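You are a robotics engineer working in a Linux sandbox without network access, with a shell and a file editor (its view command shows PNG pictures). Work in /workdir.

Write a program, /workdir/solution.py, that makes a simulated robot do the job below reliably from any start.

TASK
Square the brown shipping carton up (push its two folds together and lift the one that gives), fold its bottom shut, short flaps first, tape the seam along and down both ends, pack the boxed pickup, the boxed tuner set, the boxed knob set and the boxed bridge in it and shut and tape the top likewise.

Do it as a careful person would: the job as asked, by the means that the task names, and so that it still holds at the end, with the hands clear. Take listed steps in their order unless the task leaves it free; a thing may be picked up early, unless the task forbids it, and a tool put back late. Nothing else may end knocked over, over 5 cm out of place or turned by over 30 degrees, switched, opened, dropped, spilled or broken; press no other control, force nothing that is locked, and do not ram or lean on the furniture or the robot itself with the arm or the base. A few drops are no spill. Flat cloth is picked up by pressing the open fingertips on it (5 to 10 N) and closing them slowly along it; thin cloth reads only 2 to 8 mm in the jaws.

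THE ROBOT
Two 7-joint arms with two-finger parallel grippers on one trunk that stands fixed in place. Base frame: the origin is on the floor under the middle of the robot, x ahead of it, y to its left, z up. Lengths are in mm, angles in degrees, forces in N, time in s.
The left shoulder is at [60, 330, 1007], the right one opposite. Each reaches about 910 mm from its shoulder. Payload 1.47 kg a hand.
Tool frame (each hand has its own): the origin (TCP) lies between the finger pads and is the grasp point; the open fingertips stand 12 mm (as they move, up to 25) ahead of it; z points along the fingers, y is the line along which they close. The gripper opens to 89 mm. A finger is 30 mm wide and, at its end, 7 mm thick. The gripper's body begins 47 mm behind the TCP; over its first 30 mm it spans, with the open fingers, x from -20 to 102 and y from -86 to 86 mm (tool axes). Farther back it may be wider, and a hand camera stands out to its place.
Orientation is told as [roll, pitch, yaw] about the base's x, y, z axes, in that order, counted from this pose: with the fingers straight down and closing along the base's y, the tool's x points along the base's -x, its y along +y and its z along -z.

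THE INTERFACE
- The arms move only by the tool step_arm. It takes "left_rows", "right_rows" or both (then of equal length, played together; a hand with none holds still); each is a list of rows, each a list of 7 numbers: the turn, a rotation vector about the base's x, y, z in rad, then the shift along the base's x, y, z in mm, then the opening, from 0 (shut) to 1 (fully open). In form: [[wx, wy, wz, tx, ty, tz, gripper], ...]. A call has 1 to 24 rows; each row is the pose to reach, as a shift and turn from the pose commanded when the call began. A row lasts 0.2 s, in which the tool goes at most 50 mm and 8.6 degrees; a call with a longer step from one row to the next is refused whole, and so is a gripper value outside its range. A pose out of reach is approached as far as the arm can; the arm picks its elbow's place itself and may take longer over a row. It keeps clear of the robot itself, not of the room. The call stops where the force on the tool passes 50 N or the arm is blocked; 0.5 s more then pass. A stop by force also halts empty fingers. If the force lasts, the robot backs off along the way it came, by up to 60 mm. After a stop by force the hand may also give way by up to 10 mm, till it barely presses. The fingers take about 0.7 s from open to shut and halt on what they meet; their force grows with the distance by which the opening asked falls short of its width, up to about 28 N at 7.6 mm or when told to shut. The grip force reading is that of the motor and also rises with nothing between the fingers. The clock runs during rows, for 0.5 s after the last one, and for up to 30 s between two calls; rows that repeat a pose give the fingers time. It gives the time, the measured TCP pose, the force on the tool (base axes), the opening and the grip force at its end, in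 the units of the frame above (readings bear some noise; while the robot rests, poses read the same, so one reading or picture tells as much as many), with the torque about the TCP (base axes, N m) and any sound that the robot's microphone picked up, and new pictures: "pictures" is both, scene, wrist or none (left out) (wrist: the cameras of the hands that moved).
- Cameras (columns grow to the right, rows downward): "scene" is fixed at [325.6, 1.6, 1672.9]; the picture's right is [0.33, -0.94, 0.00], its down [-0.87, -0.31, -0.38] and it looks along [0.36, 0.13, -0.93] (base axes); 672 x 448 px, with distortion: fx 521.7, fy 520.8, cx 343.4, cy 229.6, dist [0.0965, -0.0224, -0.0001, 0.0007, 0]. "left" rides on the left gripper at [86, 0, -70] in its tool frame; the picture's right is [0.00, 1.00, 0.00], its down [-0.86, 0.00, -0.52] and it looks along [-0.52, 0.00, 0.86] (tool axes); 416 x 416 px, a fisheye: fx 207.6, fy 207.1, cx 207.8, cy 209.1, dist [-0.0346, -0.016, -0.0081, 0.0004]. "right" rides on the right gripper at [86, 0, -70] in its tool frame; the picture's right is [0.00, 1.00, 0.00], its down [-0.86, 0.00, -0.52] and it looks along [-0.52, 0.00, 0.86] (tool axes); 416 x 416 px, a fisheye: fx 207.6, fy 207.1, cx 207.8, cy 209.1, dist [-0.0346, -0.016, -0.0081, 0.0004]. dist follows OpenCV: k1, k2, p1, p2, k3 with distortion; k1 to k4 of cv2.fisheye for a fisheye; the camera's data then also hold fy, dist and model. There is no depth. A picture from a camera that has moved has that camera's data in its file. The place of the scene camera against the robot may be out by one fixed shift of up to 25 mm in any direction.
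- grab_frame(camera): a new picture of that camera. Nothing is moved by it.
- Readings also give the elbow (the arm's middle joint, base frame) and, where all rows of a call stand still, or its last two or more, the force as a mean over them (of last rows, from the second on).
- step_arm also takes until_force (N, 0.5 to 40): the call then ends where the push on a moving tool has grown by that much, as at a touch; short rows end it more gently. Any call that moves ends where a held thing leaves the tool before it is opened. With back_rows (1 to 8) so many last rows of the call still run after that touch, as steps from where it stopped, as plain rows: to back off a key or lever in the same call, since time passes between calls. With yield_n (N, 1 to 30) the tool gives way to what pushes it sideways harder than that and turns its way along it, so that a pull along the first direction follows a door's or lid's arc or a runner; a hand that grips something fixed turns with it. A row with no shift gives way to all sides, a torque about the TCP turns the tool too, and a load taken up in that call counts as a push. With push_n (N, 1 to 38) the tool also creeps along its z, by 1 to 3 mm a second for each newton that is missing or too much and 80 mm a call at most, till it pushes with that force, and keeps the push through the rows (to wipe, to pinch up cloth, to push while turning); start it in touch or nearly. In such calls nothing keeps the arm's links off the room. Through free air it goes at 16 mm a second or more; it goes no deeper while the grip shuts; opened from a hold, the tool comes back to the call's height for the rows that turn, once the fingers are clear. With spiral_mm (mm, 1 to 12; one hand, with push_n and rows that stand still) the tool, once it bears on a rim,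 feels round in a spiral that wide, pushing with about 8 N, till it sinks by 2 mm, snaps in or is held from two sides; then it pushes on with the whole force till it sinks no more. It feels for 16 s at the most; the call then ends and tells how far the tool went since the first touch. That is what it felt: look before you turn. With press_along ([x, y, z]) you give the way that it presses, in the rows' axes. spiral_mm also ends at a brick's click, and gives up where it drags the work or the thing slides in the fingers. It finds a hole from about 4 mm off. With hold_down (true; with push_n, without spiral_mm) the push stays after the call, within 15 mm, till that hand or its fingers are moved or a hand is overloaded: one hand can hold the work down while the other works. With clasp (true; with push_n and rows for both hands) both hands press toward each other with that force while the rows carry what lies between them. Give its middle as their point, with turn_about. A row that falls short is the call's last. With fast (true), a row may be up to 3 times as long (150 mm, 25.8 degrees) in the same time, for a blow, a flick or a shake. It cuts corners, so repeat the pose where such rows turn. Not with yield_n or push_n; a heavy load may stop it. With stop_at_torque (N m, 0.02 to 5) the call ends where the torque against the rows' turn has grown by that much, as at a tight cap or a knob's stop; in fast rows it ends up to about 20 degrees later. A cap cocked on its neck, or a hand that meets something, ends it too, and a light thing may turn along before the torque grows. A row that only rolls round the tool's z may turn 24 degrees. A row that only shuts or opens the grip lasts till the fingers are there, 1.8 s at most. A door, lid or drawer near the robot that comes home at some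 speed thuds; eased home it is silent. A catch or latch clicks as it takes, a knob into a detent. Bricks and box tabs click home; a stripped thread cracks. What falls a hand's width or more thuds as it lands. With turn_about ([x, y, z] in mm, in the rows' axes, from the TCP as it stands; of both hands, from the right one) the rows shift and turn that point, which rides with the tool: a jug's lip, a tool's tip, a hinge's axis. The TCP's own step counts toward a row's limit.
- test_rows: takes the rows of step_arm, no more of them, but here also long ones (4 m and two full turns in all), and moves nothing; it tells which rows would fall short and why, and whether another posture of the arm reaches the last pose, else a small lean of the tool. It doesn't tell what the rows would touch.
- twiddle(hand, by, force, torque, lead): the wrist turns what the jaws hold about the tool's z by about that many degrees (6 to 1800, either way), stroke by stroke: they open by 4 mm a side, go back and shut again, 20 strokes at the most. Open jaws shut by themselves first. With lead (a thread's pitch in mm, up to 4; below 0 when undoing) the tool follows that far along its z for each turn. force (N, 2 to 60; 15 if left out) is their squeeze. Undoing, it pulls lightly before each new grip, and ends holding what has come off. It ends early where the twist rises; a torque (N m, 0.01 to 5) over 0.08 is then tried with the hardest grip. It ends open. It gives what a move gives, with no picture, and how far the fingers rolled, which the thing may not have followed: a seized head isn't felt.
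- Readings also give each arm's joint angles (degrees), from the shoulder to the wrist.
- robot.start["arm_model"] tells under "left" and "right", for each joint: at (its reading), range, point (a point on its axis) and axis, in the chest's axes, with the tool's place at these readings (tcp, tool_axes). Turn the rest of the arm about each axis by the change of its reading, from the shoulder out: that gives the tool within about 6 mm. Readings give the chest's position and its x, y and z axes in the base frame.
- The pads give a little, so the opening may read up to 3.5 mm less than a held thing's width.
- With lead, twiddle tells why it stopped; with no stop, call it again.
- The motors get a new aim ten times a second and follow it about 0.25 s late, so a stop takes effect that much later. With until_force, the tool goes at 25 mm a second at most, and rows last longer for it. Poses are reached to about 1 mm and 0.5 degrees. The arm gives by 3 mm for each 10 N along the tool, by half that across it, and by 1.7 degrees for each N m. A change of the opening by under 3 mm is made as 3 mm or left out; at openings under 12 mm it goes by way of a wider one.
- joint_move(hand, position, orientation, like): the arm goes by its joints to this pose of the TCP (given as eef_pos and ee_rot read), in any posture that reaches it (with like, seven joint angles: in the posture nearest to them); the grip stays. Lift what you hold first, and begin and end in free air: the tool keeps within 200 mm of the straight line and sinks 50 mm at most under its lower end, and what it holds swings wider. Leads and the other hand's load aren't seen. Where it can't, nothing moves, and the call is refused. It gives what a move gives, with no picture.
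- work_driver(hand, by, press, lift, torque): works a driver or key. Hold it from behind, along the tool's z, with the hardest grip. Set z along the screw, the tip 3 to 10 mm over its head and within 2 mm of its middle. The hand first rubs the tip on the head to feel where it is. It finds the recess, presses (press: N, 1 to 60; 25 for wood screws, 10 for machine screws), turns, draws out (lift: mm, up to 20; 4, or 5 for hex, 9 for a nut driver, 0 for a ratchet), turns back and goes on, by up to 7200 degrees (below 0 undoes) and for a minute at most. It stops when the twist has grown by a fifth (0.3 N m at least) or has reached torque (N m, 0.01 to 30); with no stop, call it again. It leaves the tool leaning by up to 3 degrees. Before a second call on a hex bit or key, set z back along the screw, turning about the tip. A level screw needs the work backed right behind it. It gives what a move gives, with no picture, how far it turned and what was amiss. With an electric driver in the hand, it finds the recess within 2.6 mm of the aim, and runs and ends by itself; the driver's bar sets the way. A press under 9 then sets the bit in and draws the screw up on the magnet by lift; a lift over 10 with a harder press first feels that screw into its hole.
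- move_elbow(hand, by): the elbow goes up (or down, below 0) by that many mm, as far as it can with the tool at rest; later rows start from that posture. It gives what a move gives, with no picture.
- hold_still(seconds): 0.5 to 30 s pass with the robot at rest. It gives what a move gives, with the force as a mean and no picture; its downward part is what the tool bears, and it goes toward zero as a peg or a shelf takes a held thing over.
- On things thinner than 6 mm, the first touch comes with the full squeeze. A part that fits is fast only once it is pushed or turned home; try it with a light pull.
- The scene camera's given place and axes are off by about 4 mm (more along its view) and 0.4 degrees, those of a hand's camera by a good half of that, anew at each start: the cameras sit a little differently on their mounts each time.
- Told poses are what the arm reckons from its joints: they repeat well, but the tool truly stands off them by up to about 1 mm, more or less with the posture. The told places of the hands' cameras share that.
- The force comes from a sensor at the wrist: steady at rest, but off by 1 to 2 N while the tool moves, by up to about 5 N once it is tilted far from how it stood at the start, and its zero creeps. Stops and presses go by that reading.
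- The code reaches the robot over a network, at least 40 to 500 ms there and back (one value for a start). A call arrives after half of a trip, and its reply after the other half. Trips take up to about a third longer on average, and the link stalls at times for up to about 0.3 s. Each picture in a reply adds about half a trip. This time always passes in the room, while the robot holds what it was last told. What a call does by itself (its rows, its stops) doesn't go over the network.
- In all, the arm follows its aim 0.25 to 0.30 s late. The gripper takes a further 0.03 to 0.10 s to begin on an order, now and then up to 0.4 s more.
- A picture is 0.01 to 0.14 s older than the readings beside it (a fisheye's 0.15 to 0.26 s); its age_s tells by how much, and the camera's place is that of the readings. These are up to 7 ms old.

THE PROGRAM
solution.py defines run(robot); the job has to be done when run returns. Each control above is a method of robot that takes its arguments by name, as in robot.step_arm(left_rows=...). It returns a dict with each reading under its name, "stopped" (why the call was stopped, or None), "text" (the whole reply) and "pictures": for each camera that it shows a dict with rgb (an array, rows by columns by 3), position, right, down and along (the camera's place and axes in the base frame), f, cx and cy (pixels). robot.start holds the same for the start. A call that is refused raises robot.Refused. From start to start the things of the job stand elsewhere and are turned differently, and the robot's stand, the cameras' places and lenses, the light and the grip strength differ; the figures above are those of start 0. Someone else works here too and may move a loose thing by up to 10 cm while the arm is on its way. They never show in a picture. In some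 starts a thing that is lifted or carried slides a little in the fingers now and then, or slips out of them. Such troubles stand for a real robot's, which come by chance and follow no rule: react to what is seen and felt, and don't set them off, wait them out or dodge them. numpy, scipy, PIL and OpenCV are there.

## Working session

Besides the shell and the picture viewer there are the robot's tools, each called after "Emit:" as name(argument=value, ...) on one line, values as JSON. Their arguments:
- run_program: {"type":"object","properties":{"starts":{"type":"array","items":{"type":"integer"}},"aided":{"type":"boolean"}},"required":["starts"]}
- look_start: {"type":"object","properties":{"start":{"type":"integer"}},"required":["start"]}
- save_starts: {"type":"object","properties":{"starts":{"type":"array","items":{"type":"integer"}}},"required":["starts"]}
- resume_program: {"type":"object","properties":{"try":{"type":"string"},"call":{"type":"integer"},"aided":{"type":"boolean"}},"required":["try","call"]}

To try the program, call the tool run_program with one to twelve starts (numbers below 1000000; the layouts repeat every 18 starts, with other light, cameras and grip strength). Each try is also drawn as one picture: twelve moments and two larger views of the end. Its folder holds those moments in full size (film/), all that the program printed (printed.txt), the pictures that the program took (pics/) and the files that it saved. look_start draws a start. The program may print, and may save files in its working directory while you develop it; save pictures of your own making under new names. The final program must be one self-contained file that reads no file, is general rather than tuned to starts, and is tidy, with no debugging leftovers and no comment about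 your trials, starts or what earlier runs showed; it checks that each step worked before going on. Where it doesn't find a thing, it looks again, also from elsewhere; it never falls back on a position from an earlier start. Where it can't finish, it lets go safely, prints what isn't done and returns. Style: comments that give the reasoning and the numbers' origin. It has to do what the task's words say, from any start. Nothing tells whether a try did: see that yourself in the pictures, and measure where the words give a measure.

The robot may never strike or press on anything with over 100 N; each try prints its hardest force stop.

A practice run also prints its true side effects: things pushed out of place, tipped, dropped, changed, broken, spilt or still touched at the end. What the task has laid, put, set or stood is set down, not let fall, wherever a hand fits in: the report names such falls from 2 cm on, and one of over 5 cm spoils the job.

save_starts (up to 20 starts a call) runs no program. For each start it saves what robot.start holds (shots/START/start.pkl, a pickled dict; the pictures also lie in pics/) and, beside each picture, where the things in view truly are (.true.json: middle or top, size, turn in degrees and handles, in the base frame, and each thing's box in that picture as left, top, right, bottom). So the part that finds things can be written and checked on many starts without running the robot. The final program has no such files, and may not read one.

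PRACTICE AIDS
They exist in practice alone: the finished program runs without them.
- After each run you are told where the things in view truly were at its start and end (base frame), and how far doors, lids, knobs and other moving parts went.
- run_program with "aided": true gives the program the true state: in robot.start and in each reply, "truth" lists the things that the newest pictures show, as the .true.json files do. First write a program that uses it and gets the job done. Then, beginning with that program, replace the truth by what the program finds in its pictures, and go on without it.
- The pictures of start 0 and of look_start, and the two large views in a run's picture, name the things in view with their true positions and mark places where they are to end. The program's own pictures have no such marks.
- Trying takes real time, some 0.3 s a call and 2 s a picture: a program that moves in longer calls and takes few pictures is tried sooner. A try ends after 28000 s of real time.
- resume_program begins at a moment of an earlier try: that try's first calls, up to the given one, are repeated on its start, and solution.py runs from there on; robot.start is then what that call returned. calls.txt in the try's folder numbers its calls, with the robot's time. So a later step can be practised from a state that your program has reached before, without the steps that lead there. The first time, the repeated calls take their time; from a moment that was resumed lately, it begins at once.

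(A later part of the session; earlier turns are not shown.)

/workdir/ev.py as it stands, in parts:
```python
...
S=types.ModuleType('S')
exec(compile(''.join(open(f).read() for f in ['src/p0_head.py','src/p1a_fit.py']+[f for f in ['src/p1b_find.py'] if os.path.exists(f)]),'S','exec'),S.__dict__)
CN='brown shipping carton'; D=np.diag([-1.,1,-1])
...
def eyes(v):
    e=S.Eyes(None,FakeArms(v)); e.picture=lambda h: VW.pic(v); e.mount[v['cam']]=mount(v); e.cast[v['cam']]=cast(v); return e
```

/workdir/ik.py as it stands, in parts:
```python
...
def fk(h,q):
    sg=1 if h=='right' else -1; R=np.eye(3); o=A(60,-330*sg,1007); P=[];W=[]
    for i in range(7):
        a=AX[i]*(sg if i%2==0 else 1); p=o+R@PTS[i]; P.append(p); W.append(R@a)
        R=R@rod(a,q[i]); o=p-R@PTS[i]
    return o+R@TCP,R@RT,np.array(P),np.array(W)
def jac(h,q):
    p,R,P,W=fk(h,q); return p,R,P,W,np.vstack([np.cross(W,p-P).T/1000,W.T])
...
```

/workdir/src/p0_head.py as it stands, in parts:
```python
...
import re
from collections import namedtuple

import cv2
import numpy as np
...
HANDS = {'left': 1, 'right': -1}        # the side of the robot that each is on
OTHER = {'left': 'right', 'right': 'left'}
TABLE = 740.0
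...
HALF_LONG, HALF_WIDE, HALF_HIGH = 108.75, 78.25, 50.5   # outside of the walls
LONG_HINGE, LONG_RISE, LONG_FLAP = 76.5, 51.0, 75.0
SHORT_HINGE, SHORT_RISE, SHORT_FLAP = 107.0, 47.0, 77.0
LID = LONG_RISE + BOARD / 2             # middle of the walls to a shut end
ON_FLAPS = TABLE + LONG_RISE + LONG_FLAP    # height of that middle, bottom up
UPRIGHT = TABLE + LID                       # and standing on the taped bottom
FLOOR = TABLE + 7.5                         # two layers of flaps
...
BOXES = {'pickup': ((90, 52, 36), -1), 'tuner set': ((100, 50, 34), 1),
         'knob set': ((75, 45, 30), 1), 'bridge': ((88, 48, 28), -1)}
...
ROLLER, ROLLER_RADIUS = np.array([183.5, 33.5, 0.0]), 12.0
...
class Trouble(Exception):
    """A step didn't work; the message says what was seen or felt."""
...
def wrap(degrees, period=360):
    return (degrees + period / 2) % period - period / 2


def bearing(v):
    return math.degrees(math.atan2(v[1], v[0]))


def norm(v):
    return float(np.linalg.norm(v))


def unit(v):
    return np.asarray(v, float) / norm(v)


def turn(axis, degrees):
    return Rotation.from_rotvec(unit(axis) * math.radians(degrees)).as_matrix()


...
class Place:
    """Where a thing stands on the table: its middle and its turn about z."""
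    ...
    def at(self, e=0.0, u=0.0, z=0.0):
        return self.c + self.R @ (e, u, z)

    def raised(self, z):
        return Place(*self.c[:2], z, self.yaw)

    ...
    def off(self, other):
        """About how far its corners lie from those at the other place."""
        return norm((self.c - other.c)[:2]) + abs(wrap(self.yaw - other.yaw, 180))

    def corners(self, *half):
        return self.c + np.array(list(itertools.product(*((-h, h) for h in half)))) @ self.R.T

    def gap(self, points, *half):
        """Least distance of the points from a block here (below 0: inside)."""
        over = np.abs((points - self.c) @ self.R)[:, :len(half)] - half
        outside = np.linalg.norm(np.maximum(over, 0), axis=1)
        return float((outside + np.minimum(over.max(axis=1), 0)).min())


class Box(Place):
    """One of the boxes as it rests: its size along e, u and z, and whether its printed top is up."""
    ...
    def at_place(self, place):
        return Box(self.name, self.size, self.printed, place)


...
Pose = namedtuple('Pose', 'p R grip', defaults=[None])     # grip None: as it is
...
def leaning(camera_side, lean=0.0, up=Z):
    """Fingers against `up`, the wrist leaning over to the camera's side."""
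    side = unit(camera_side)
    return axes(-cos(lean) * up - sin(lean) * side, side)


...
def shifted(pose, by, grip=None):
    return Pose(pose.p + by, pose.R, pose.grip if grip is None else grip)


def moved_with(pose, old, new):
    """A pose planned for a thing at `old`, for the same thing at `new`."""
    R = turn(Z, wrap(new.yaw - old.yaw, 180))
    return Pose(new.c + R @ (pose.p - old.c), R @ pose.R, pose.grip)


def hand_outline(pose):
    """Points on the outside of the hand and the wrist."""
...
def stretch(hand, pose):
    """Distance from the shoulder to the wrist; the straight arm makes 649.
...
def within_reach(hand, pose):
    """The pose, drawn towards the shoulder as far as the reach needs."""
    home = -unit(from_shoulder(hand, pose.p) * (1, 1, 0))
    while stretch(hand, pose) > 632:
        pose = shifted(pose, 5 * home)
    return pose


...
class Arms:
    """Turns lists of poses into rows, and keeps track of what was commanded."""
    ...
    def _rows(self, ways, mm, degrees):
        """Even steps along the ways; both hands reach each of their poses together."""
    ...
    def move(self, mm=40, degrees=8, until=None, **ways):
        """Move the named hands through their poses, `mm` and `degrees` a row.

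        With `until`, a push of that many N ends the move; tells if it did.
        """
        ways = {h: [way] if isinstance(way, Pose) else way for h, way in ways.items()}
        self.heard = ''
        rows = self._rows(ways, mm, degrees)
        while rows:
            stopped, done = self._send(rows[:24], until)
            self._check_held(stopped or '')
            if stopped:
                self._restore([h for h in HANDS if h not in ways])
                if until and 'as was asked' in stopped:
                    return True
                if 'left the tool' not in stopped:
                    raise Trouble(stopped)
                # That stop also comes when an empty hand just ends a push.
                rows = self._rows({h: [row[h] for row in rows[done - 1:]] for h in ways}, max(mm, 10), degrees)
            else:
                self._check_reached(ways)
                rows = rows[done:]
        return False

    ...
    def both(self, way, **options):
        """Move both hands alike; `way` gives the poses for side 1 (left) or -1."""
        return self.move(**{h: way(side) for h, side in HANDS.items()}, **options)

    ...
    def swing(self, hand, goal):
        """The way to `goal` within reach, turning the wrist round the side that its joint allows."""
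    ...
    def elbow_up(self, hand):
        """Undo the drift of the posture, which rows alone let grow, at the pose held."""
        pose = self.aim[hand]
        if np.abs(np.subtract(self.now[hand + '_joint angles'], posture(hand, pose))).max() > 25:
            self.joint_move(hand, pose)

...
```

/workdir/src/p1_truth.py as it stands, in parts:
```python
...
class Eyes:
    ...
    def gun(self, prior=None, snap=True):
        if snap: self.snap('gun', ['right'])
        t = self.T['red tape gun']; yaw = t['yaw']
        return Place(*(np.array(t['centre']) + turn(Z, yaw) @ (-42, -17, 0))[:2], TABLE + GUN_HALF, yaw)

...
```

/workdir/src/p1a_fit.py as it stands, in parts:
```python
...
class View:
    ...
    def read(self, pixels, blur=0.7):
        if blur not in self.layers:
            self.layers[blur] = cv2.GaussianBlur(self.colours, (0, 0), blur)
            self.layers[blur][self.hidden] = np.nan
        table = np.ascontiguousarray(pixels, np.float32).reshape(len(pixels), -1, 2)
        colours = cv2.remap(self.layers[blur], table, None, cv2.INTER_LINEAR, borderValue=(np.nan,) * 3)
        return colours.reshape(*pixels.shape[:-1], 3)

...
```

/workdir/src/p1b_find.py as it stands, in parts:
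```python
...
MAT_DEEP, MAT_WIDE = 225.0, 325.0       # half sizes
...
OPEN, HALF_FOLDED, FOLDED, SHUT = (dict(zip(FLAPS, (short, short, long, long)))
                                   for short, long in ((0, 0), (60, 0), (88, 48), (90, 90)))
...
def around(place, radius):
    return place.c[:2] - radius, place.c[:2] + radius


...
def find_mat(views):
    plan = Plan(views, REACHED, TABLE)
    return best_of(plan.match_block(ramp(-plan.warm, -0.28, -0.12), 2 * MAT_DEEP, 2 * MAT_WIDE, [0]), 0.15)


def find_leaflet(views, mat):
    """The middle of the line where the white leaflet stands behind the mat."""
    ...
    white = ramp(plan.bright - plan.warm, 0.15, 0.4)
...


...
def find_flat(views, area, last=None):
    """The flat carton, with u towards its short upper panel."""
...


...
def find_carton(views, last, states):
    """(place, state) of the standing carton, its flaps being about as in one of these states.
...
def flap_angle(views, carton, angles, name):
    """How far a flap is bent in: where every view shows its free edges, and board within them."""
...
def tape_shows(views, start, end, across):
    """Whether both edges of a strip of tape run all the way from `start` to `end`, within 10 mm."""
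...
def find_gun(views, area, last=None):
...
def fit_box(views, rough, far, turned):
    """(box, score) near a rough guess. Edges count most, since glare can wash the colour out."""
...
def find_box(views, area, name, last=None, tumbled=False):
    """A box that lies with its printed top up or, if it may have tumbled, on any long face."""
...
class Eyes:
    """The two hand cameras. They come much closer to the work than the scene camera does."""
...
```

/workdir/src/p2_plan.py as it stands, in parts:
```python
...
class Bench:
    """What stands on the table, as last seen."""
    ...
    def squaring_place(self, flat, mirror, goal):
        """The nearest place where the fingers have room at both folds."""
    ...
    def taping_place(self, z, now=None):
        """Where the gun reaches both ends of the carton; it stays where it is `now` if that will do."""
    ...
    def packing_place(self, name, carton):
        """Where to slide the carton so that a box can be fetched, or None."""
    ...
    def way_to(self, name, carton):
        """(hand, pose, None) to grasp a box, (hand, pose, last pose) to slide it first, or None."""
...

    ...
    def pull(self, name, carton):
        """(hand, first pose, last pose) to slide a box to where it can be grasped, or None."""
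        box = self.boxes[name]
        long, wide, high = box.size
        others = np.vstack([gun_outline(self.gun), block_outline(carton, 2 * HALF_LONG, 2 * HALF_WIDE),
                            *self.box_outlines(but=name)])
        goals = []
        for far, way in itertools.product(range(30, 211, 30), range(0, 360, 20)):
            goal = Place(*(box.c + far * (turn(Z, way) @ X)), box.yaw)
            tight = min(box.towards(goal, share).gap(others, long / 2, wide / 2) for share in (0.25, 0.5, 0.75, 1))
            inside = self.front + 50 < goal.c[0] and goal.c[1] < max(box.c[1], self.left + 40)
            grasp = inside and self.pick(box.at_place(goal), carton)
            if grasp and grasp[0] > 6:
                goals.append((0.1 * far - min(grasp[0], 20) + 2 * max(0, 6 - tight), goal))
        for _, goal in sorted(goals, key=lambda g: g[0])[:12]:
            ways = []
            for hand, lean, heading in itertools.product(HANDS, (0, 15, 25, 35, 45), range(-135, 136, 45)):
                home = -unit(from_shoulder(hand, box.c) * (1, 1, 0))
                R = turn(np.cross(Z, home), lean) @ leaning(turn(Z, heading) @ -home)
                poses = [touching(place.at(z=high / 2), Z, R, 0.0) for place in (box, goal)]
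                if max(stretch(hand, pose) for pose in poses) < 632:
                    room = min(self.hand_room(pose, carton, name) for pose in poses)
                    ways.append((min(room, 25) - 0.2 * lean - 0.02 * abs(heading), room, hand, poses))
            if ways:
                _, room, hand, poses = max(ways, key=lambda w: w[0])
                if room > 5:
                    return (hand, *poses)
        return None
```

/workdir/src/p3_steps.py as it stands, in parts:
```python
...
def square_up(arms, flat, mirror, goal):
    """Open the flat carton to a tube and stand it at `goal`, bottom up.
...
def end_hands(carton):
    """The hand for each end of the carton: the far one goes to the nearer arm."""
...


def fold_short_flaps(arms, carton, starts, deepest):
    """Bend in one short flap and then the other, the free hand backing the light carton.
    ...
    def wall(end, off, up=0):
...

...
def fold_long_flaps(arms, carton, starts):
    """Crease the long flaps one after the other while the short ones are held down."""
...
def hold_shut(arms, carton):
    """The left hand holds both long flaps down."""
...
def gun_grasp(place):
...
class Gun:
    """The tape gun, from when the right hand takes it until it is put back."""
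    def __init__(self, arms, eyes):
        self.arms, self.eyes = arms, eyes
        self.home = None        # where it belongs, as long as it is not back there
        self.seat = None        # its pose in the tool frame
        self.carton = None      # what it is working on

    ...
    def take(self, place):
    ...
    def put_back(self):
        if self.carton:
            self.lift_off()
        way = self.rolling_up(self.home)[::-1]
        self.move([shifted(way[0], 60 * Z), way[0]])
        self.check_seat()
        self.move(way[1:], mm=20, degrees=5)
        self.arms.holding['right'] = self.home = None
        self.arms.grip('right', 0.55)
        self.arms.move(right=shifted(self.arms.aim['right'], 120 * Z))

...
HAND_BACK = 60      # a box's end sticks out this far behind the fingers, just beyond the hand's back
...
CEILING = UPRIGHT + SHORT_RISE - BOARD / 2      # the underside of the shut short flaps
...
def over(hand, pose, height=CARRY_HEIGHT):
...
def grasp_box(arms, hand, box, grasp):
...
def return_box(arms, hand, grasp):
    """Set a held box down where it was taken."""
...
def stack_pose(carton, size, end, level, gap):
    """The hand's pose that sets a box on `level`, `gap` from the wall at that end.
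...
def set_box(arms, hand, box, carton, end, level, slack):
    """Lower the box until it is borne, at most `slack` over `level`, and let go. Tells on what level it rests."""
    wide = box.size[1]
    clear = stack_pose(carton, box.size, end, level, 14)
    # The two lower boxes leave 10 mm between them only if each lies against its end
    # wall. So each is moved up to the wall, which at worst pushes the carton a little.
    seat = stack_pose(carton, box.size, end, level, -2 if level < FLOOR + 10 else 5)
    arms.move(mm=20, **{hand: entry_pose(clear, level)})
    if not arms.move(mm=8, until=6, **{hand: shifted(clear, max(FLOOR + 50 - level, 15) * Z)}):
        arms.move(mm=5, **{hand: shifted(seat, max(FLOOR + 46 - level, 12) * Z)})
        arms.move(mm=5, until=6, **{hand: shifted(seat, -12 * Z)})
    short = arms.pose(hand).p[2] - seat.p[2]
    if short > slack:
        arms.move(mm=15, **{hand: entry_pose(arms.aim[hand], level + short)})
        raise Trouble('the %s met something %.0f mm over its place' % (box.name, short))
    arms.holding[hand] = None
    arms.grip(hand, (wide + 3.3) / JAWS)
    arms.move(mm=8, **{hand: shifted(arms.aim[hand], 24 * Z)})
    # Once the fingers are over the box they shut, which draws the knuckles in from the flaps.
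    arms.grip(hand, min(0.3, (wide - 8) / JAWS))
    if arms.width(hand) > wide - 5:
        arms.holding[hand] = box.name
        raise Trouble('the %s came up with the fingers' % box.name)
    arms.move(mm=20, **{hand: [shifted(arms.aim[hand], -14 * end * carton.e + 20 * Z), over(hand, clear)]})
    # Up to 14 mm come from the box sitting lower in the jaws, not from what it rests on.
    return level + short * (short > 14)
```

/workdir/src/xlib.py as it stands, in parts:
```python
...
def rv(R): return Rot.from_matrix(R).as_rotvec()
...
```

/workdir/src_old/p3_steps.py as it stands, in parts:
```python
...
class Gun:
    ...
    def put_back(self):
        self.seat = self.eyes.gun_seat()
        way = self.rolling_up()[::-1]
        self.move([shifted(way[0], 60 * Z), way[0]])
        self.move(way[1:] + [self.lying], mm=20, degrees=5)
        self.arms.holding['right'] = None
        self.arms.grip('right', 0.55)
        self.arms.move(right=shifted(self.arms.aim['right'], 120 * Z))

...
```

View /workdir/tmp/a.png

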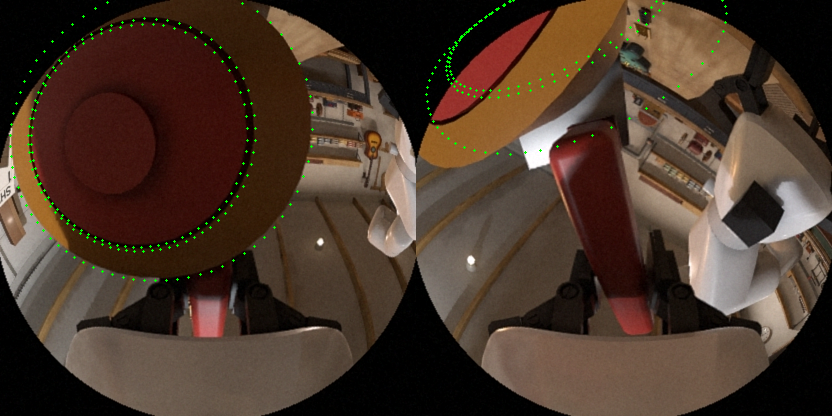

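```bash
cd /workdir && cat > src/p4_run.py <<'EOF'


# ------------------------------------------------------------------ the job

# Places (x, y of the left hand, lean ahead) from which the two cameras together see the whole bench.
VIEWPOINTS = (520, 200, 0), (600, 150, 25), (430, 300, 0)


def viewpoint(x, y, lean):
    return lambda side: Pose(np.array([x, y * side, 1060.0]), turn(Y, -lean) @ leaning(side * Y), 1.0)


def end_view(carton, end, hand):
    """A pose from which a camera sees the tape on an end wall."""
    out = HANDS[hand] * carton.u
    if end > 0:
        return within_reach(hand, Pose(carton.at(125, 0, LID + 60) + 70 * out, leaning(out + carton.e), 1.0))
    return Pose(carton.at(-185, 0, LID + 70) + 40 * out, turn(carton.u, -25) @ leaning(out - 0.3 * carton.e), 1.0)


class Job:
    """The steps in their order. Each is checked by sight, and tried again if it has not worked."""

    def __init__(self, robot):
        self.arms = Arms(robot)
        self.eyes = Eyes(robot, self.arms)
        self.gun = Gun(self.arms, self.eyes)
        self.bench, self.unseen = None, set()
        self.flat = self.site = self.carton = None      # where the carton lies, where it is to stand, where it stands
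        self.flaps, self.views = OPEN, []               # the last look at the standing carton
        self.levels = {1: FLOOR, -1: FLOOR}             # the top of the stack at each end
        self.grasp = self.seat = None                   # where the box in work was taken, and where it was left
        self.strips = 0                                 # strips laid on this seam without trouble

    def steps(self):
        """(what, how, check) of each step."""
        def shutting(end):
            return [('fold the short %s flaps' % end, self.fold_short, partial(self.creased, ('far', 'near'), 36)),
                    ('fold the long %s flaps' % end, self.fold_long, partial(self.creased, ('left', 'right'), 28)),
                    ('tape the %s' % end, self.tape, self.taped)]

        return [('square the carton up', self.square, self.stands), *shutting('bottom'),
                ('turn the carton over', self.turn_over, self.upright),
                *(('pack the ' + name, partial(self.pack, name), partial(self.packed, name)) for name in BOXES),
                *shutting('top'), ('put the gun back', self.restore_gun, self.gun_at_home)]

    def achieve(self, what, how, check):
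        def attempt(action):
            try:
                return action()
            except Trouble as trouble:
                print('Trying to %s: %s.' % (what, trouble))
                self.let_go()
                self.survey()
                return False

        for _ in range(5):
            attempt(how)
            if attempt(check):
                return
        raise Trouble('five tries to %s failed' % what)

    def let_go(self):
        """Set down whatever is held, and take both hands up."""
        arms = self.arms
        for _ in range(3):
            try:
                if arms.clasping:
                    arms.clasping = False
                    arms.move(mm=5, until=5, **{h: shifted(pose, -120 * Z) for h, pose in arms.aim.items()})
                if arms.holding['right'] == 'gun':
                    self.gun.put_back()
                for hand in HANDS:
                    if arms.holding[hand]:
                        return_box(arms, hand, self.grasp)
                arms.move(mm=8, **{h: shifted(pose, -25 * pose.R[:, 2]) for h, pose in arms.aim.items() if pose.p[2] < 1000})
                self.rise()
                return
            except Trouble as trouble:
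                print('Letting go: %s.' % trouble)

    # Looking

    def rise(self):
        height = (self.carton.c[2] if self.carton else ON_FLAPS) + LONG_RISE + LONG_FLAP + 40
        self.arms.move(**{h: over(h, pose, height) for h, pose in self.arms.aim.items() if pose.p[2] < height - 1})

    def travel(self, pose):
        """Both hands go up over the flaps, and on to `pose(side)`."""
        self.rise()
        self.arms.move(**{h: self.arms.swing(h, pose(side)) for h, side in HANDS.items()})
        for hand in HANDS:
            self.arms.elbow_up(hand)

    def wake(self):
        first = viewpoint(*VIEWPOINTS[0])
        for hand, side in HANDS.items():
            self.arms.joint_move(hand, first(side))
        self.arms.both(first)
        for hand in HANDS:
            self.eyes.calibrate(hand)
        self.survey()
        self.need(*self.unseen)

    def survey(self):
        """Find all that lies on the bench, from one viewpoint after another as long as something is missing."""
        views = []
        standing = [self.carton.corners(HALF_LONG, HALF_WIDE, LONG_RISE + LONG_FLAP)] if self.carton else []
        self.unseen = {'gun', *(self.bench.boxes if self.bench else BOXES), *(() if self.carton else ['carton'])}
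        for point in VIEWPOINTS:
            self.travel(viewpoint(*point))
            views += self.eyes.views(standing)
            self.bench = self.bench or find_bench(views)
            if self.bench:
                self.unseen = {name for name in self.unseen if not self.spot(name, views, self.bench.area)}
            if not self.unseen:
                return

    def spot(self, name, views, area):
        """Look for a thing in an area, and note and tell where it is seen."""
        bench = self.bench
        if name == 'carton':
            seen = find_flat(views, area, self.flat)
            self.flat = seen or self.flat
        elif name == 'gun':
            seen = find_gun(views, area, bench.gun)
            bench.gun = seen or bench.gun
        else:
            seen = find_box(views, area, name, bench.boxes[name], tumbled=bool(self.grasp))
            bench.boxes[name] = seen or bench.boxes[name]
        return seen

    def need(self, *names):
        missing = sorted(self.unseen.intersection(names))
        if missing:
            raise Trouble('not to be seen: ' + ', '.join(missing))

    def approach(self, name, last, radius, **stops):
        """Go down to a thing, looking at each stop, since someone may move it. Tells just where it is."""
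        for poses in zip(*stops.values()):
            self.arms.move(**dict(zip(stops, poses)))
            seen = self.spot(name, [self.eyes.view(hand) for hand in stops], around(last, radius))
            if not seen or seen.off(last) > 12:
                raise Trouble('the %s is no longer where it was' % name)
        return seen

    def look(self, *states):
        """Look at the standing carton from both sides, or else from above; its flaps may be in these states."""
        last = self.carton
        for pose in (lambda side: Pose(last.at(0, 100 * side, 215), leaning(side * last.u, 25), 1.0),
                     viewpoint(*VIEWPOINTS[0])):
            self.travel(pose)
            if self.see(self.eyes.views(), *states):
                return
        raise Trouble('the carton is not to be seen as it should stand')

    def see(self, views, *states):
        found = find_carton(views, self.carton, states)
        if found:
            (self.carton, self.flaps), self.views = found, views
        return bool(found)

    def bends(self, names):
        return [flap_angle(self.views, self.carton, self.flaps, name) for name in names]

    # The carton

    def square(self):
        arms, self.site = self.arms, None
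        for _ in range(5):
            self.need('carton')
            mirror = 1 if self.flat.e[0] > 0 else -1
            flat = Place(*self.flat.c, wrap(self.flat.yaw, 180))
            site = self.bench.taping_place(ON_FLAPS)
            goal = self.bench.squaring_place(flat, mirror, site)
            stop = on_top if goal.off(flat) > 1 else beside_fold
            arms.both(lambda side: stop(flat, side, 120))
            seen = self.approach('carton', self.flat, 300, **{h: [stop(flat, side, 45)] for h, side in HANDS.items()})
            flat = Place(*seen.c, wrap(seen.yaw, 180))
            arms.both(lambda side: stop(flat, side, 22))
            if stop is beside_fold:
                self.site = site
                square_up(arms, flat, mirror, site)
                return
            slide_flat(arms, flat, goal)
            self.survey()
        raise Trouble('it does not slide to where the fingers have room')

    def stands(self):
        if not self.site:
            return False
        self.carton = self.site
        try:
            self.look(OPEN)
        except Trouble:
            self.carton = None
            raise
        return True

    def fold_short(self):
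        if self.carton.c[2] < ON_FLAPS - 1:
            self.shift(self.bench.taping_place(UPRIGHT, self.carton))
        self.look(OPEN, HALF_FOLDED)
        # Over a stack, a flap can go past flat only until its edge comes down on the box.
        deepest = {end: min(125, 94 + math.degrees(math.asin(min(1, (CEILING - level) / SHORT_FLAP))))
                   for end, level in self.levels.items()}
        fold_short_flaps(self.arms, self.carton, dict(zip((1, -1), self.bends(('far', 'near')))), deepest)

    def fold_long(self):
        self.strips = 0
        fold_long_flaps(self.arms, self.carton, self.bends(('left', 'right')))

    def creased(self, names, least):
        self.look(OPEN, HALF_FOLDED, FOLDED)
        return min(self.bends(names)) > least

    def turn_over(self):
        self.look(SHUT)
        turn_over(self.arms, self.carton, self.site)
        self.carton = self.site.raised(UPRIGHT)

    def upright(self):
        if self.carton.c[2] > UPRIGHT + 1:
            return False
        self.look(OPEN)
        return True

    def shift(self, goal):
        if goal is not self.carton:
            self.look(OPEN)
            slide_carton(self.arms, self.carton, goal)
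            self.carton = goal
            self.look(OPEN)

    # The tape

    def fetch_gun(self):
        self.need('gun')
        arms, place = self.arms, self.bench.gun
        above = Pose(place.at(30, 0, 150), leaning(place.e), 0.55)
        arms.move(right=[Pose(above.p + 100 * Z, leaning(place.e - place.u), 0.55), above])
        arms.elbow_up('right')
        place = self.approach('gun', place, 240, right=[above, shifted(gun_grasp(place), 65 * Z)])
        arms.move(right=shifted(gun_grasp(place), 50 * Z))
        self.gun.take(place)

    def return_gun(self):
        self.gun.put_back()
        if not self.spot('gun', [self.eyes.view('right')], around(self.gun.home, 240)):
            raise Trouble('the gun is not where it was laid')

    def gun_at_home(self):
        return 'gun' not in self.unseen and self.bench.gun.off(self.gun.home) < 30

    def restore_gun(self):
        if not self.gun_at_home():
            self.fetch_gun()
            self.return_gun()

    def tape(self):
        self.look(FOLDED, SHUT)
        hold_shut(self.arms, self.carton)
        if not self.see(self.eyes.views(), SHUT):
            raise Trouble('the flaps are not shut under the hand')
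        self.fetch_gun()
        self.gun.tape(self.carton)
        self.strips += 1
        self.return_gun()

    def taped(self):
        self.look(FOLDED, SHUT)
        carton = self.carton
        if self.flaps is not SHUT or not tape_shows(self.views, carton.at(-100, 0, LID), carton.at(100, 0, LID), carton.u):
            return False
        hands = end_hands(carton)
        self.arms.move(**{hand: self.arms.swing(hand, end_view(carton, end, hand)) for end, hand in hands.items()})
        ends = [tape_shows([self.eyes.view(hand)], *(carton.at(end * HALF_LONG, 0, LID - down) for down in (6, 38)), carton.u)
                for end, hand in hands.items()]
        # In the walls' shade the tape can be too faint to see. Two strips laid by feel will do then.
        return all(ends) or self.strips > 1

    # The boxes

    def park(self, hand):
        """A hand makes room for the other, and keeps the carton in view."""
        side = HANDS[hand]
        pose = Pose(self.carton.at(-60, 230 * side, 230), leaning(side * self.carton.u, 20), 1.0)
        if norm(pose.p - self.arms.aim[hand].p) > 30:
            self.arms.move(**{hand: self.arms.swing(hand, pose)})

    def fetch(self, name):
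        """Grasp a box and lift it, after making room for the hand if need be. Tells which hand has it."""
        arms, bench = self.arms, self.bench
        for _ in range(10):
            self.need(name)
            box, way = bench.boxes[name], bench.way_to(name, self.carton)
            if not way:
                goal = bench.packing_place(name, self.carton)
                if not goal:
                    break
                self.shift(goal)
                continue
            hand, pose, pulled = way
            self.park(OTHER[hand])
            arms.move(**{hand: arms.swing(hand, over(hand, pose))})
            seen = self.approach(name, box, 130, **{hand: [over(hand, pose, TABLE + 150), shifted(pose, 33 * Z)]})
            pose = moved_with(pose, box, seen)
            arms.move(**{hand: shifted(pose, 28 * Z)})
            if not pulled:
                self.grasp = pose
                grasp_box(arms, hand, seen, pose)
                return hand
            slide_box(arms, hand, pose, pulled)
            if not self.spot(name, [self.eyes.view(hand)], around(seen, 290)):
                self.survey()
        raise Trouble('no hand gets at it')

    def stow(self, hand, box):
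        """Set a held box on its own stack or, if something is in the way there, wherever the flaps will shut over it."""
        arms, own = self.arms, BOXES[box.name][1]
        for end, lenient in ((own, False), (own, True), (-own, True)):
            level = self.levels[end]
            arms.move(**{hand: arms.swing(hand, over(hand, stack_pose(self.carton, box.size, end, level, 14)))})
            held = arms.pose(hand)
            load = held.p + np.array(list(itertools.product((-HAND_BACK, 45), (-28, 28), (8, 50)))) @ held.R.T
            if not self.see(self.eyes.views([load]), OPEN):
                raise Trouble('the carton is not to be seen')
            level = set_box(arms, hand, box, self.carton, end, level, CEILING - 4 - level - box.size[2] if lenient else 14)
            if level:
                return end, level
        raise Trouble('something in the carton is in its way')

    def pack(self, name):
        hand = self.fetch(name)
        try:
            self.seat = (hand, *self.stow(hand, self.bench.boxes[name]))
        except Dropped as drop:
            if self.carton.gap(drop.where[None], HALF_LONG, HALF_WIDE) < 30:
                self.seat = hand, BOXES[name][1], self.levels[BOXES[name][1]]
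            raise

    def packed(self, name):
        """The box shows where it was set, or it was last over the carton and is nowhere on the bench."""
        if not self.seat:
            return False
        (hand, end, level), box, self.seat = self.seat, self.bench.boxes[name], None
        views = self.eyes.views()
        self.see(views, OPEN)
        pose = stack_pose(self.carton, box.size, end, level, 2)
        x, y, _ = pose.p + (box.size[0] / 2 - HAND_BACK) * pose.R[:, 0]
        guesses = (box.at_place(Place(x, y, level + box.size[2] / 2, bearing(pose.R[:, 0]) + half)) for half in (0, 180))
        if best_of((fit_box([views[hand == 'right']], guess, 15, 15) for guess in guesses), 0.55):
            self.levels[end] = level + box.size[2]
        else:
            self.survey()
            if name not in self.unseen:
                return False
        self.grasp = None
        del self.bench.boxes[name]
        return True


def run(robot):
    job = Job(robot)
    to_do = job.steps()
    try:
        job.wake()
        while to_do:
            job.achieve(*to_do[0])
            del to_do[0]
    except Trouble as trouble:
        print('Stopped: %s. Not done: %s.' % (trouble, '; '.join(step[0] for step in to_do)))
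    job.let_go()
EOF
python3 - <<'EOF'
def sub(path, pairs):
    s=open(path).read()
    for a,b in pairs:
        assert s.count(a)==1,(path,a,s.count(a))
        s=s.replace(a,b)
    open(path,'w').write(s)
sub('src/p0_head.py',[
("from collections import namedtuple\n","from collections import namedtuple\nfrom functools import partial\n"),
("""        ways = {h: [way] if isinstance(way, Pose) else way for h, way in ways.items()}
        self.heard = ''
        rows = self._rows(ways, mm, degrees)
""","""        ways = {h: [way] if isinstance(way, Pose) else way for h, way in ways.items()}
        self.heard = ''
        rows = self._rows(ways, mm, degrees) if ways else []
"""),
])
sub('src/p3_steps.py',[
("self.arms.holding['right'] = self.home = None","self.arms.holding['right'] = None"),
("# where it belongs, as long as it is not back there","# where it was first found"),
("""Tells on what level it rests.\"\"\"""","""

    Tells on what level it rests, or None if it met something higher up and is still held.
    \"\"\""""),
("""        raise Trouble('the %s met something %.0f mm over its place' % (box.name, short))
""","""        return None
"""),
("and let go. \n","and let go.\n"),
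])
open('src/p2_plan.py','a').write('''

def find_bench(views):
    mat = find_mat(views)
    # Without the leaflet in sight, nothing is planned far beyond the mat.
    return mat and Bench(mat, find_leaflet(views, mat) or Place(*mat.at(MAT_DEEP + 50), 0))
''')
EOF
cat > src/p9_dev.py <<'EOF'


# ---- dev only: logs against the truth
import json, sys, time as _time
CN = 'brown shipping carton'
_T = {}
def _log(*a): open('dev.txt', 'a').write(' '.join(map(str, a)) + '\n')
def _who():
    f = sys._getframe(2); names = []
    while f:
        if isinstance(f.f_locals.get('self'), Job) and f.f_code.co_name not in ('attempt', 'achieve', '<genexpr>', '<listcomp>', '<setcomp>'): names.append(f.f_code.co_name)
        f = f.f_back
    return '.'.join(names[::-1])
def _picture(self, hand):
    o = self.robot.grab_frame(camera=hand); self.arms.now = {**self.arms.now, **o}; c = o['pictures'][hand]
    tr = o.get('truth') or []
    if isinstance(tr, dict): tr = tr.get('things', [])
    for t in tr: _T[t['name']] = t
    open('views.jsonl', 'a').write(json.dumps(dict(tag=_who(), cam=hand, position=list(map(float, c['position'])), truth=tr,
        now={k: v for k, v in self.arms.now.items() if k.startswith(('left_', 'right_', 'time'))})) + '\n')
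    _T['time'] = self.arms.now['time']
    return c
Eyes.picture = _picture
def _err(a, b, period=360):
    d = (a.c - b.c) @ b.R; return '%+.1f %+.1f %+.1f' % (d[0], d[1], wrap(a.yaw - b.yaw, period))
def _angles():
    return ' '.join(f"{n[22:].replace(' flap','').replace('bottom','B').replace('top','T').replace(' wall','W').replace(' ','')}={t['now']:.0f}"
                    for n, t in sorted(_T.items()) if n.startswith(CN) and 'now' in t and abs(t['now']) >= 1.5 and 'back wall' not in n and 'right wall' not in n)
def _true(kind, r, a):
    T = _T
    if kind == 'find_flat':
        t = T[CN + ' back wall']; v = -unit(t['axis']); c = np.array(t['centre']) + 75 * np.cross(Z, v); t = Place(c[0], c[1], 740, bearing(v))
    if kind == 'find_gun':
        t = T['red tape gun']; t = Place(*(np.array(t['centre']) + turn(Z, t['yaw']) @ (-42, -17, 0))[:2], 769, t['yaw'])
    if kind == 'find_box':
        t = T['boxed ' + a[2]]; t = Place(*t['centre'], t['yaw'])
    if kind == 'find_carton':
        q = T[CN]; yaw = wrap(q['yaw'], 180); P = Place(0, 0, 0, yaw); ins = np.array(T[CN + ' inside']['top']); rc = np.array(q['centre'])
        c = rc + 76.5 * np.sign((ins - rc) @ P.u) * P.u; t = Place(c[0], c[1], rc[2], yaw)
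        return (f"err {_err(r[0], t)}" if r else f'true {t}') + f" z{rc[2]:.0f} tilt{q['tilt']} {_angles()}"
    return f'err {_err(r, t)}' if r else f'true {t}'
_best = best_of; _scores = []
def best_of(fits, least):
    fits = list(fits); _scores[:] = sorted((round(float(s), 2) for _, s in fits), reverse=True)[:3]
    if sys._getframe(1).f_code.co_name == 'packed':
        b = max(fits, key=lambda f: f[1])[0]; t = _T.get('boxed ' + b.name)
        _log('   packed', b.name, _scores, t and (_err(b, Place(*t['centre'], t['yaw']), 180), t['centre'][2], t['tilt']))
    return _best(fits, least)
def _wrap(kind):
    f = globals()[kind]
    def g(*a, **k):
        t0 = _time.process_time(); r = f(*a, **k)
        try: tr = _true(kind, r, a)
        except Exception as e: tr = ''
        shown = (r[0], list(r[1].values())[::2]) if kind == 'find_carton' and r else r
        _log(f"{_T.get('time', 0):.0f} {_who()} {kind[5:] if kind[:4] == 'find' else kind}", a[2] if kind == 'find_box' else a[3] if kind == 'flap_angle' else '', shown, _scores if kind[:4] == 'find' else '', tr, 't%.1f' % (_time.process_time() - t0))
        return r
    globals()[kind] = g
for _k in ('find_flat', 'find_gun', 'find_box', 'find_carton', 'flap_angle', 'tape_shows'): _wrap(_k)
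_seat = Eyes.gun_seat
def _gun_seat(self, last):
    s = _seat(self, last); tr = ''
    if 'red tape gun' in _T:
        t = _T['red tape gun']; p, R = self.arms.pose('right')[:2]
        C = R.T @ (np.array(t['centre']) - p); H = R.T @ (np.array(t['handles'][0]) - p)
        d = math.degrees(math.atan2((C - H)[2], (C - H)[0])); Rg = turn(Y, -d); pg = C - Rg @ (42, C[1], 0)
        tr = f'true {pg.round(1)} {d:.1f} y{C[1]:.1f} roller err ' + (str((s.p + s.R @ ROLLER - pg - Rg @ ROLLER).round(1)) if s else '')
    _log(f"{_T['time']:.0f}   seat", s and s.p.round(1), _scores[:1], tr)
    return s
Eyes.gun_seat = _gun_seat
_send = Arms._send
def _logged(self, rows, until):
    try:
        return _send(self, rows, until)
    finally:
        f = sys._getframe(1)
        while f.f_code.co_name in ('move', 'both', 'grip', 'through', '_restore', '<lambda>', 'press'): f = f.f_back
        o = self.now; j = lambda v, n=0: ' '.join(f'{x:.{n}f}' for x in v)
        s = f"{o['time']:.1f} {f.f_code.co_name}:{f.f_lineno}"
        for h in rows[0]: s += f" |{h[0]} {j(o[h + '_eef_pos'])} F {j(o[h + '_ft_force'], 1)} w{o[h + '_grip_width']:.0f}/{o[h + '_grip_force']:.0f} q {j(o[h + '_joint angles'])}"
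        open('moves.txt', 'a').write(s + ' ' + str(o.get('heard') or '') + ' ' + (o['stopped'] or '')[:75] + '\n')
Arms._send = _logged
_print = print
def print(*a): _print('[%.0f]' % _T.get('time', 0), *a); _log('!!!', *a)
_achieve = Job.achieve
def _ach(self, what, how, check):
    _log('==', what, self.arms.now['time'])
    _achieve(self, what, how, check)
Job.achieve = _ach
EOF
cat > mka.sh <<'EOF'
#!/bin/bash
cd /workdir; ./mk.sh src/p0_head.py src/p1a_fit.py src/p1b_find.py src/p2_plan.py src/p3_steps.py src/p4_run.py "$@"
EOF
cat > dry.py <<'EOF'
"""kinematic dry run of the sources with nominal eyes"""
import sys, types, numpy as np, math, os, json, glob
import ik, lay
from scipy.spatial.transform import Rotation as Rot
S=types.ModuleType('S'); SRC=''.join(open('src/'+f+'.py').read() for f in 'p0_head p1a_fit p1b_find p2_plan p3_steps p4_run'.split())
open('tmp/drysrc.py','w').write(SRC); exec(compile(SRC,'tmp/drysrc.py','exec'),S.__dict__)
H=('left','right'); D=np.diag([-1.,1,-1]); CN='brown shipping carton'
def track(h,q,p,R):
    for k in range(12):
        p0,R0,P,W,J=ik.jac(h,q); e=np.r_[(p-p0)/1000,ik.rv(R@R0.T)]
        if np.abs(e).max()<2e-4: break
        dq=J.T@np.linalg.solve(J@J.T+1e-4*np.eye(6),e); dq*=min(1,.06/np.abs(dq).max()); q=np.clip(q+dq,np.maximum(ik.LO,[-9,-9,-9,.4,-9,-9,-9]),ik.HI)
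    return q
class Fake:
    class Refused(Exception): pass
    def __init__(s):
        s.q={'left':np.radians([73.8,-21.9,-61.1,114.5,-19.6,77.2,-160.9]),'right':np.radians([46.2,-15.1,-8.1,115.7,-2.1,79.2,-141.1])}
        s.cmd={h:ik.fk(h,s.q[h])[:2] for h in H}; s.g={h:1 for h in H}; s.t=0; s.start=s.o(); s.worst={}; s.calls=0
    def o(s):
        o=dict(time=s.t,stopped=None,text='heard: rip snap',heard='rip snap')
        for h in H:
            p,R=s.cmd[h]
            o.update({h+'_eef_pos':p,h+'_ee_rot':Rot.from_matrix(R@D).as_euler('xyz',degrees=True),h+'_ft_force':[0,0,0],h+'_grip_width':max(22,89*s.g[h]+3*(38<89*s.g[h]<47)),h+'_grip_force':20,h+'_joint angles':np.degrees(s.q[h])})
        return o
    def where(s):
        f=sys._getframe(2)
        while f.f_code.co_name in ('move','both','grip','through','_restore','_send','_call','<lambda>','rise','travel','approach'): f=f.f_back
        return f'{f.f_code.co_name}:{f.f_lineno}'
    def step_arm(s,until_force=None,**kw):
        w=s.where(); s.calls+=1; c0=dict(s.cmd); n=len(next(iter(kw.values())))
        for i in range(n):
            for h in H:
                if h+'_rows' not in kw: continue
                r=kw[h+'_rows'][i]; p,R=c0[h][0]+r[3:6],Rot.from_rotvec(r[:3]).as_matrix()@c0[h][1]
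                assert np.linalg.norm(p-s.cmd[h][0])<=50 and np.degrees(np.linalg.norm(ik.rv(R@s.cmd[h][1].T)))<8.6 and 0<=r[6]<=1,(w,r)
                st=S.stretch(h,S.Pose(p,R))
                if st>636: s.worst[(w,h[0],'stretch')]=max(s.worst.get((w,h[0],'stretch'),(0,)),(round(st),))
                q=track(h,s.q[h],p,R); err=np.linalg.norm(ik.fk(h,q)[0]-p); jump=np.degrees(np.abs(q-s.q[h]).max())
                Q=np.degrees(q); m=np.minimum(Q-np.degrees(ik.LO),np.degrees(ik.HI)-Q); m[3]=min(m[3],Q[3]-25)
                if m.min()<6 or err>1 or jump>36:
                    k=(w,h[0]); v=(round(m.min()),f'j{m.argmin()+1}',round(err),round(jump),Q.round().astype(int).tolist())
                    if k not in s.worst or v<s.worst[k]: s.worst[k]=v
                if os.environ.get('V','~') in w: print(w,h[0],p.round(),Q.round(),round(st),round(err))
                s.q[h]=q; s.cmd[h]=p,R; s.g[h]=r[6]
            if i%2==0:
                P=[S.hand_outline(S.Pose(*s.cmd[h],s.g[h])) for h in H]; d=np.linalg.norm(P[0][:,None]-P[1],axis=2).min()
                if d<16: s.worst[(w,'hands')]=min(s.worst.get((w,'hands'),(99,)),(round(d),))
                b=s.job.bench
                if b and b.gun and w.split(':')[0] in('quarter_turn','turn_over','slide_carton','square_up','fold_short_flaps','fold','crease','look','hold_shut','square','slide_flat','park','taped'):
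                    for h,pts in zip(H,P):
                        G={'gun':S.Place(*b.gun.at(78,26),0).gap(pts,50,50,29),'gun2':b.gun.gap(pts,150,14,20),'table':pts[18:,2].min()-740}
                        for nm,pl in b.boxes.items(): G[nm]=pl.gap(pts,*pl.size/2)
                        for nm,g in G.items():
                            if g<8: s.worst[(w,h[0],nm)]=min(s.worst.get((w,h[0],nm),(99,)),(round(g),))
        s.t+=.5+.2*n
        return s.o()
    def joint_move(s,hand,position,orientation,like):
        p,R=np.array(position),Rot.from_euler('xyz',orientation,degrees=True).as_matrix()@D
        s.q[hand]=ik.track(hand,np.radians(like),[(p,R)],n=6); s.cmd[hand]=p,R; s.t+=2
        return s.o()
def layout(n):
    T=lay.layout(n)
    for f in glob.glob(f'runs/*_start{n}/views.jsonl'):
        for l in list(open(f))[:5]:
            for t in json.loads(l)['truth']: T.setdefault(t['name'],t)
    return T
O=dict(S.__dict__)
def go(n,moved=None):
    T=layout(n)
    if 'wound copper coil' not in T or 'red tape gun' not in T or any('boxed '+k not in T for k in S.BOXES): print(n,'incomplete'); return
    S.__dict__.update(O); W={}
    t=T[CN+' back wall']; v=-S.unit(t['axis']); c=np.array(t['centre'])+75*np.cross(S.Z,v); W['flat']=S.Place(c[0],c[1],740,S.bearing(v))
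    t=T['red tape gun']; W['gun']=S.Place(*(np.array(t['centre'])+S.turn(S.Z,t['yaw'])@(-42,-17,0))[:2],769,t['yaw'])
    for k in S.BOXES: t=T['boxed '+k]; W[k]=S.Box(k,S.BOXES[k][0],True,S.Place(*t['centre'],t['yaw']))
    coil=T['wound copper coil']['centre']; mat=S.Place(coil[0]-40,coil[1]-500,740,0)
    class E:
        def __init__(s,*a): pass
        view=views=lambda s,*a:[0,0]
        calibrate=lambda s,h:0
        gun_seat=lambda s,last:S.Pose(2*S.Z,np.eye(3))
    S.Eyes=E; S.press=lambda *a,**k:0.
    S.find_mat=lambda v:mat; S.find_leaflet=lambda v,m:S.Place(max(mat.c[0]+265,*(W[k].c[0]+70 for k in S.BOXES)),0,740,0)
    S.find_flat=lambda *a:W['flat']; S.find_gun=lambda *a:W['gun']; S.find_box=lambda v,a,k,*x,**y:W[k]
    S.find_carton=lambda v,last,st:(S.Place(*last.c,last.yaw),st[-1] if len(st)!=2 or st[-1] is S.SHUT else st[0])
    S.flap_angle=lambda v,c,a,k:50 if sys._getframe(2).f_code.co_name=='creased' else 0
    S.tape_shows=lambda *a:True; S.fit_box=lambda v,g,*a:(g,1)
    def slide_flat(arms,flat,goal): O['slide_flat'](arms,flat,goal); print('    flat',flat,'->',goal); W['flat']=S.Place(*goal.c,goal.yaw+(180 if W['flat'].e[0]<0 else 0))
    def slide_box(arms,hand,a,b):
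        O['slide_box'](arms,hand,a,b); k=min(S.BOXES,key=lambda k:np.linalg.norm(W[k].c-a.p)); W[k]=W[k].at_place(S.Place(*(W[k].c+b.p-a.p),W[k].yaw)); print('    pull',k,hand,(b.p-a.p).round())
    def slide_carton(arms,a,b): O['slide_carton'](arms,a,b); print('    shift',a,b)
    S.slide_flat,S.slide_box,S.slide_carton=slide_flat,slide_box,slide_carton
    r=Fake(); print('#### start',n)
    class J(O['Job']):
        def __init__(s,rb): super().__init__(rb); rb.job=s
        def pack(s,name):
            if moved and name==moved[0]: W[name]=W[name].at_place(S.Place(*(W[name].c+(*moved[1],0)),W[name].yaw)); moved[0]=None
            super().pack(name)
    S.Job=J
    S.run(r)
    print('    site',r.job.site,'time',round(r.t),'calls',r.calls)
    for k,v in r.worst.items(): print('    !',*k,*v)
if __name__=='__main__':
    for n in map(int,sys.argv[1:]): go(n)
EOF
time ./py dry.py 13
```

```text
#### start 13
    site (450, 70) turned -6 time 460 calls 225
    ! taped:1868 r 0 j7 0 9 [45, -14, 15, 141, -18, 40, 175]
    ! look:1744 r 0 j7 0 7 [7, -29, 58, 129, 1, 58, 175]
    ! lift_off:1418 r 0 j4 3 10 [8, -66, 8, 181, 104, 78, 22]
    ! put_back:1404 r 5 j4 0 13 [1, -54, 0, 176, 94, 85, 13]
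    ! let_go:1668 r 0 j7 1 4 [31, -11, 40, 137, -24, 48, 175]
    ! let_go:1669 r 0 j7 1 9 [13, -21, 57, 135, -8, 51, 175]
real	0m3.843s
user	0m3.805s
sys	0m0.024s
```

```bash
cd /workdir && grep -n -A14 "for pitch in (48" src_old/p3_steps.py; V=lift_off ./py dry.py 13 | head -40
```

```text
400:        for pitch in (48, 55, 60, 65):
401-            self.move([roller(-HALF_LONG, foot, pitch, 180, 5)], degrees=3)
402-            if 'snap' in arms.heard:
403-                break
404-        else:
405-            raise Trouble('the blade did not cut the tape')
406-        self.move([roller(-HALF_LONG - 20, foot, 55, 180, 0)], mm=6)
407-        self.move([roller(-HALF_LONG - 20, top + 50, 55, 180, 0), gun_pose(carton.at(20, -190, top + 70), e, 45)], mm=30)
408-        arms.move(left=behind(60, 80))
409-
410-
411-# ------------------------------------------------------------------ the boxes
412-
413-GRIP_DEPTH = 15     # the knuckles of a hand that sets a box on the floor are then level with the hinges
414-HAND_BACK = 60      # a box's end sticks out this far behind the fingers, just beyond the hand's back
#### start 13
lift_off:1417 r [ 234.   91. 1032.] [  9. -39.  49. 165. 149.  67.   4.] 197 0
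lift_off:1417 r [ 228.   91. 1032.] [ 10. -40.  49. 165. 150.  67.   5.] 196 0
lift_off:1417 r [ 222.   92. 1032.] [ 12. -41.  50. 166. 151.  66.   5.] 195 0
lift_off:1418 r [ 222.   92. 1058.] [ 14. -46.  47. 164. 147.  63.  11.] 196 0
lift_off:1418 r [ 222.   92. 1085.] [ 15. -49.  44. 162. 144.  60.  16.] 200 0
lift_off:1418 r [ 222.   92. 1111.] [ 16. -51.  41. 160. 139.  58.  20.] 206 0
lift_off:1418 r [ 222.   92. 1138.] [ 16. -53.  38. 158. 135.  56.  25.] 214 0
lift_off:1418 r [ 226.   66. 1138.] [ 18. -56.  34. 162. 131.  58.  27.] 195 0
lift_off:1418 r [ 230.   41. 1138.] [ 18. -60.  28. 165. 126.  60.  28.] 177 0
lift_off:1418 r [ 234.   15. 1138.] [ 18. -63.  23. 168. 120.  62.  30.] 161 0
lift_off:1418 r [ 238.  -10. 1138.] [ 17. -66.  17. 170. 113.  64.  32.] 148 0
lift_off:1418 r [ 242.  -36. 1138.] [ 16. -69.  10. 172. 106.  67.  34.] 139 0
lift_off:1418 r [ 246.  -61. 1138.] [ 13. -71.   3. 173.  98.  71.  35.] 134 0
lift_off:1417 r [234.  91. 958.] [  2. -18.  54. 166. 151.  75. -17.] 199 0
lift_off:1417 r [228.  91. 958.] [  4. -19.  55. 166. 153.  74. -17.] 198 0
lift_off:1417 r [222.  92. 958.] [  5. -20.  55. 167. 154.  74. -17.] 196 0
lift_off:1418 r [222.  92. 985.] [  9. -28.  52. 167. 154.  71.  -9.] 194 0
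lift_off:1418 r [ 222.   92. 1011.] [ 13. -35.  49. 166. 152.  67.  -2.] 194 0
lift_off:1418 r [ 222.   92. 1038.] [ 15. -40.  46. 165. 150.  63.   4.] 195 0
lift_off:1418 r [ 222.   92. 1064.] [ 17. -44.  43. 164. 146.  60.   9.] 197 0
lift_off:1418 r [ 226.   66. 1064.] [ 18. -48.  38. 168. 142.  62.  12.] 175 0
lift_off:1418 r [ 230.   41. 1064.] [ 18. -53.  33. 171. 136.  64.  14.] 155 0
lift_off:1418 r [ 234.   15. 1064.] [ 18. -57.  28. 175. 130.  67.  17.] 136 0
lift_off:1418 r [ 238.  -10. 1064.] [ 16. -61.  22. 178. 123.  70.  19.] 119 0
lift_off:1418 r [ 242.  -36. 1064.] [ 12. -64.  16. 180. 114.  73.  21.] 107 0
lift_off:1418 r [ 246.  -61. 1064.] [  8. -66.   8. 181. 104.  78.  22.] 99 3
    site (450, 70) turned -6 time 460 calls 225
    ! taped:1868 r 0 j7 0 9 [45, -14, 15, 141, -18, 40, 175]
    ! look:1744 r 0 j7 0 7 [7, -29, 58, 129, 1, 58, 175]
    ! lift_off:1418 r 0 j4 3 10 [8, -66, 8, 181, 104, 78, 22]
    ! put_back:1404 r 5 j4 0 13 [1, -54, 0, 176, 94, 85, 13]
    ! let_go:1668 r 0 j7 1 4 [31, -11, 40, 137, -24, 48, 175]
    ! let_go:1669 r 0 j7 1 9 [13, -21, 57, 135, -8, 51, 175]
```

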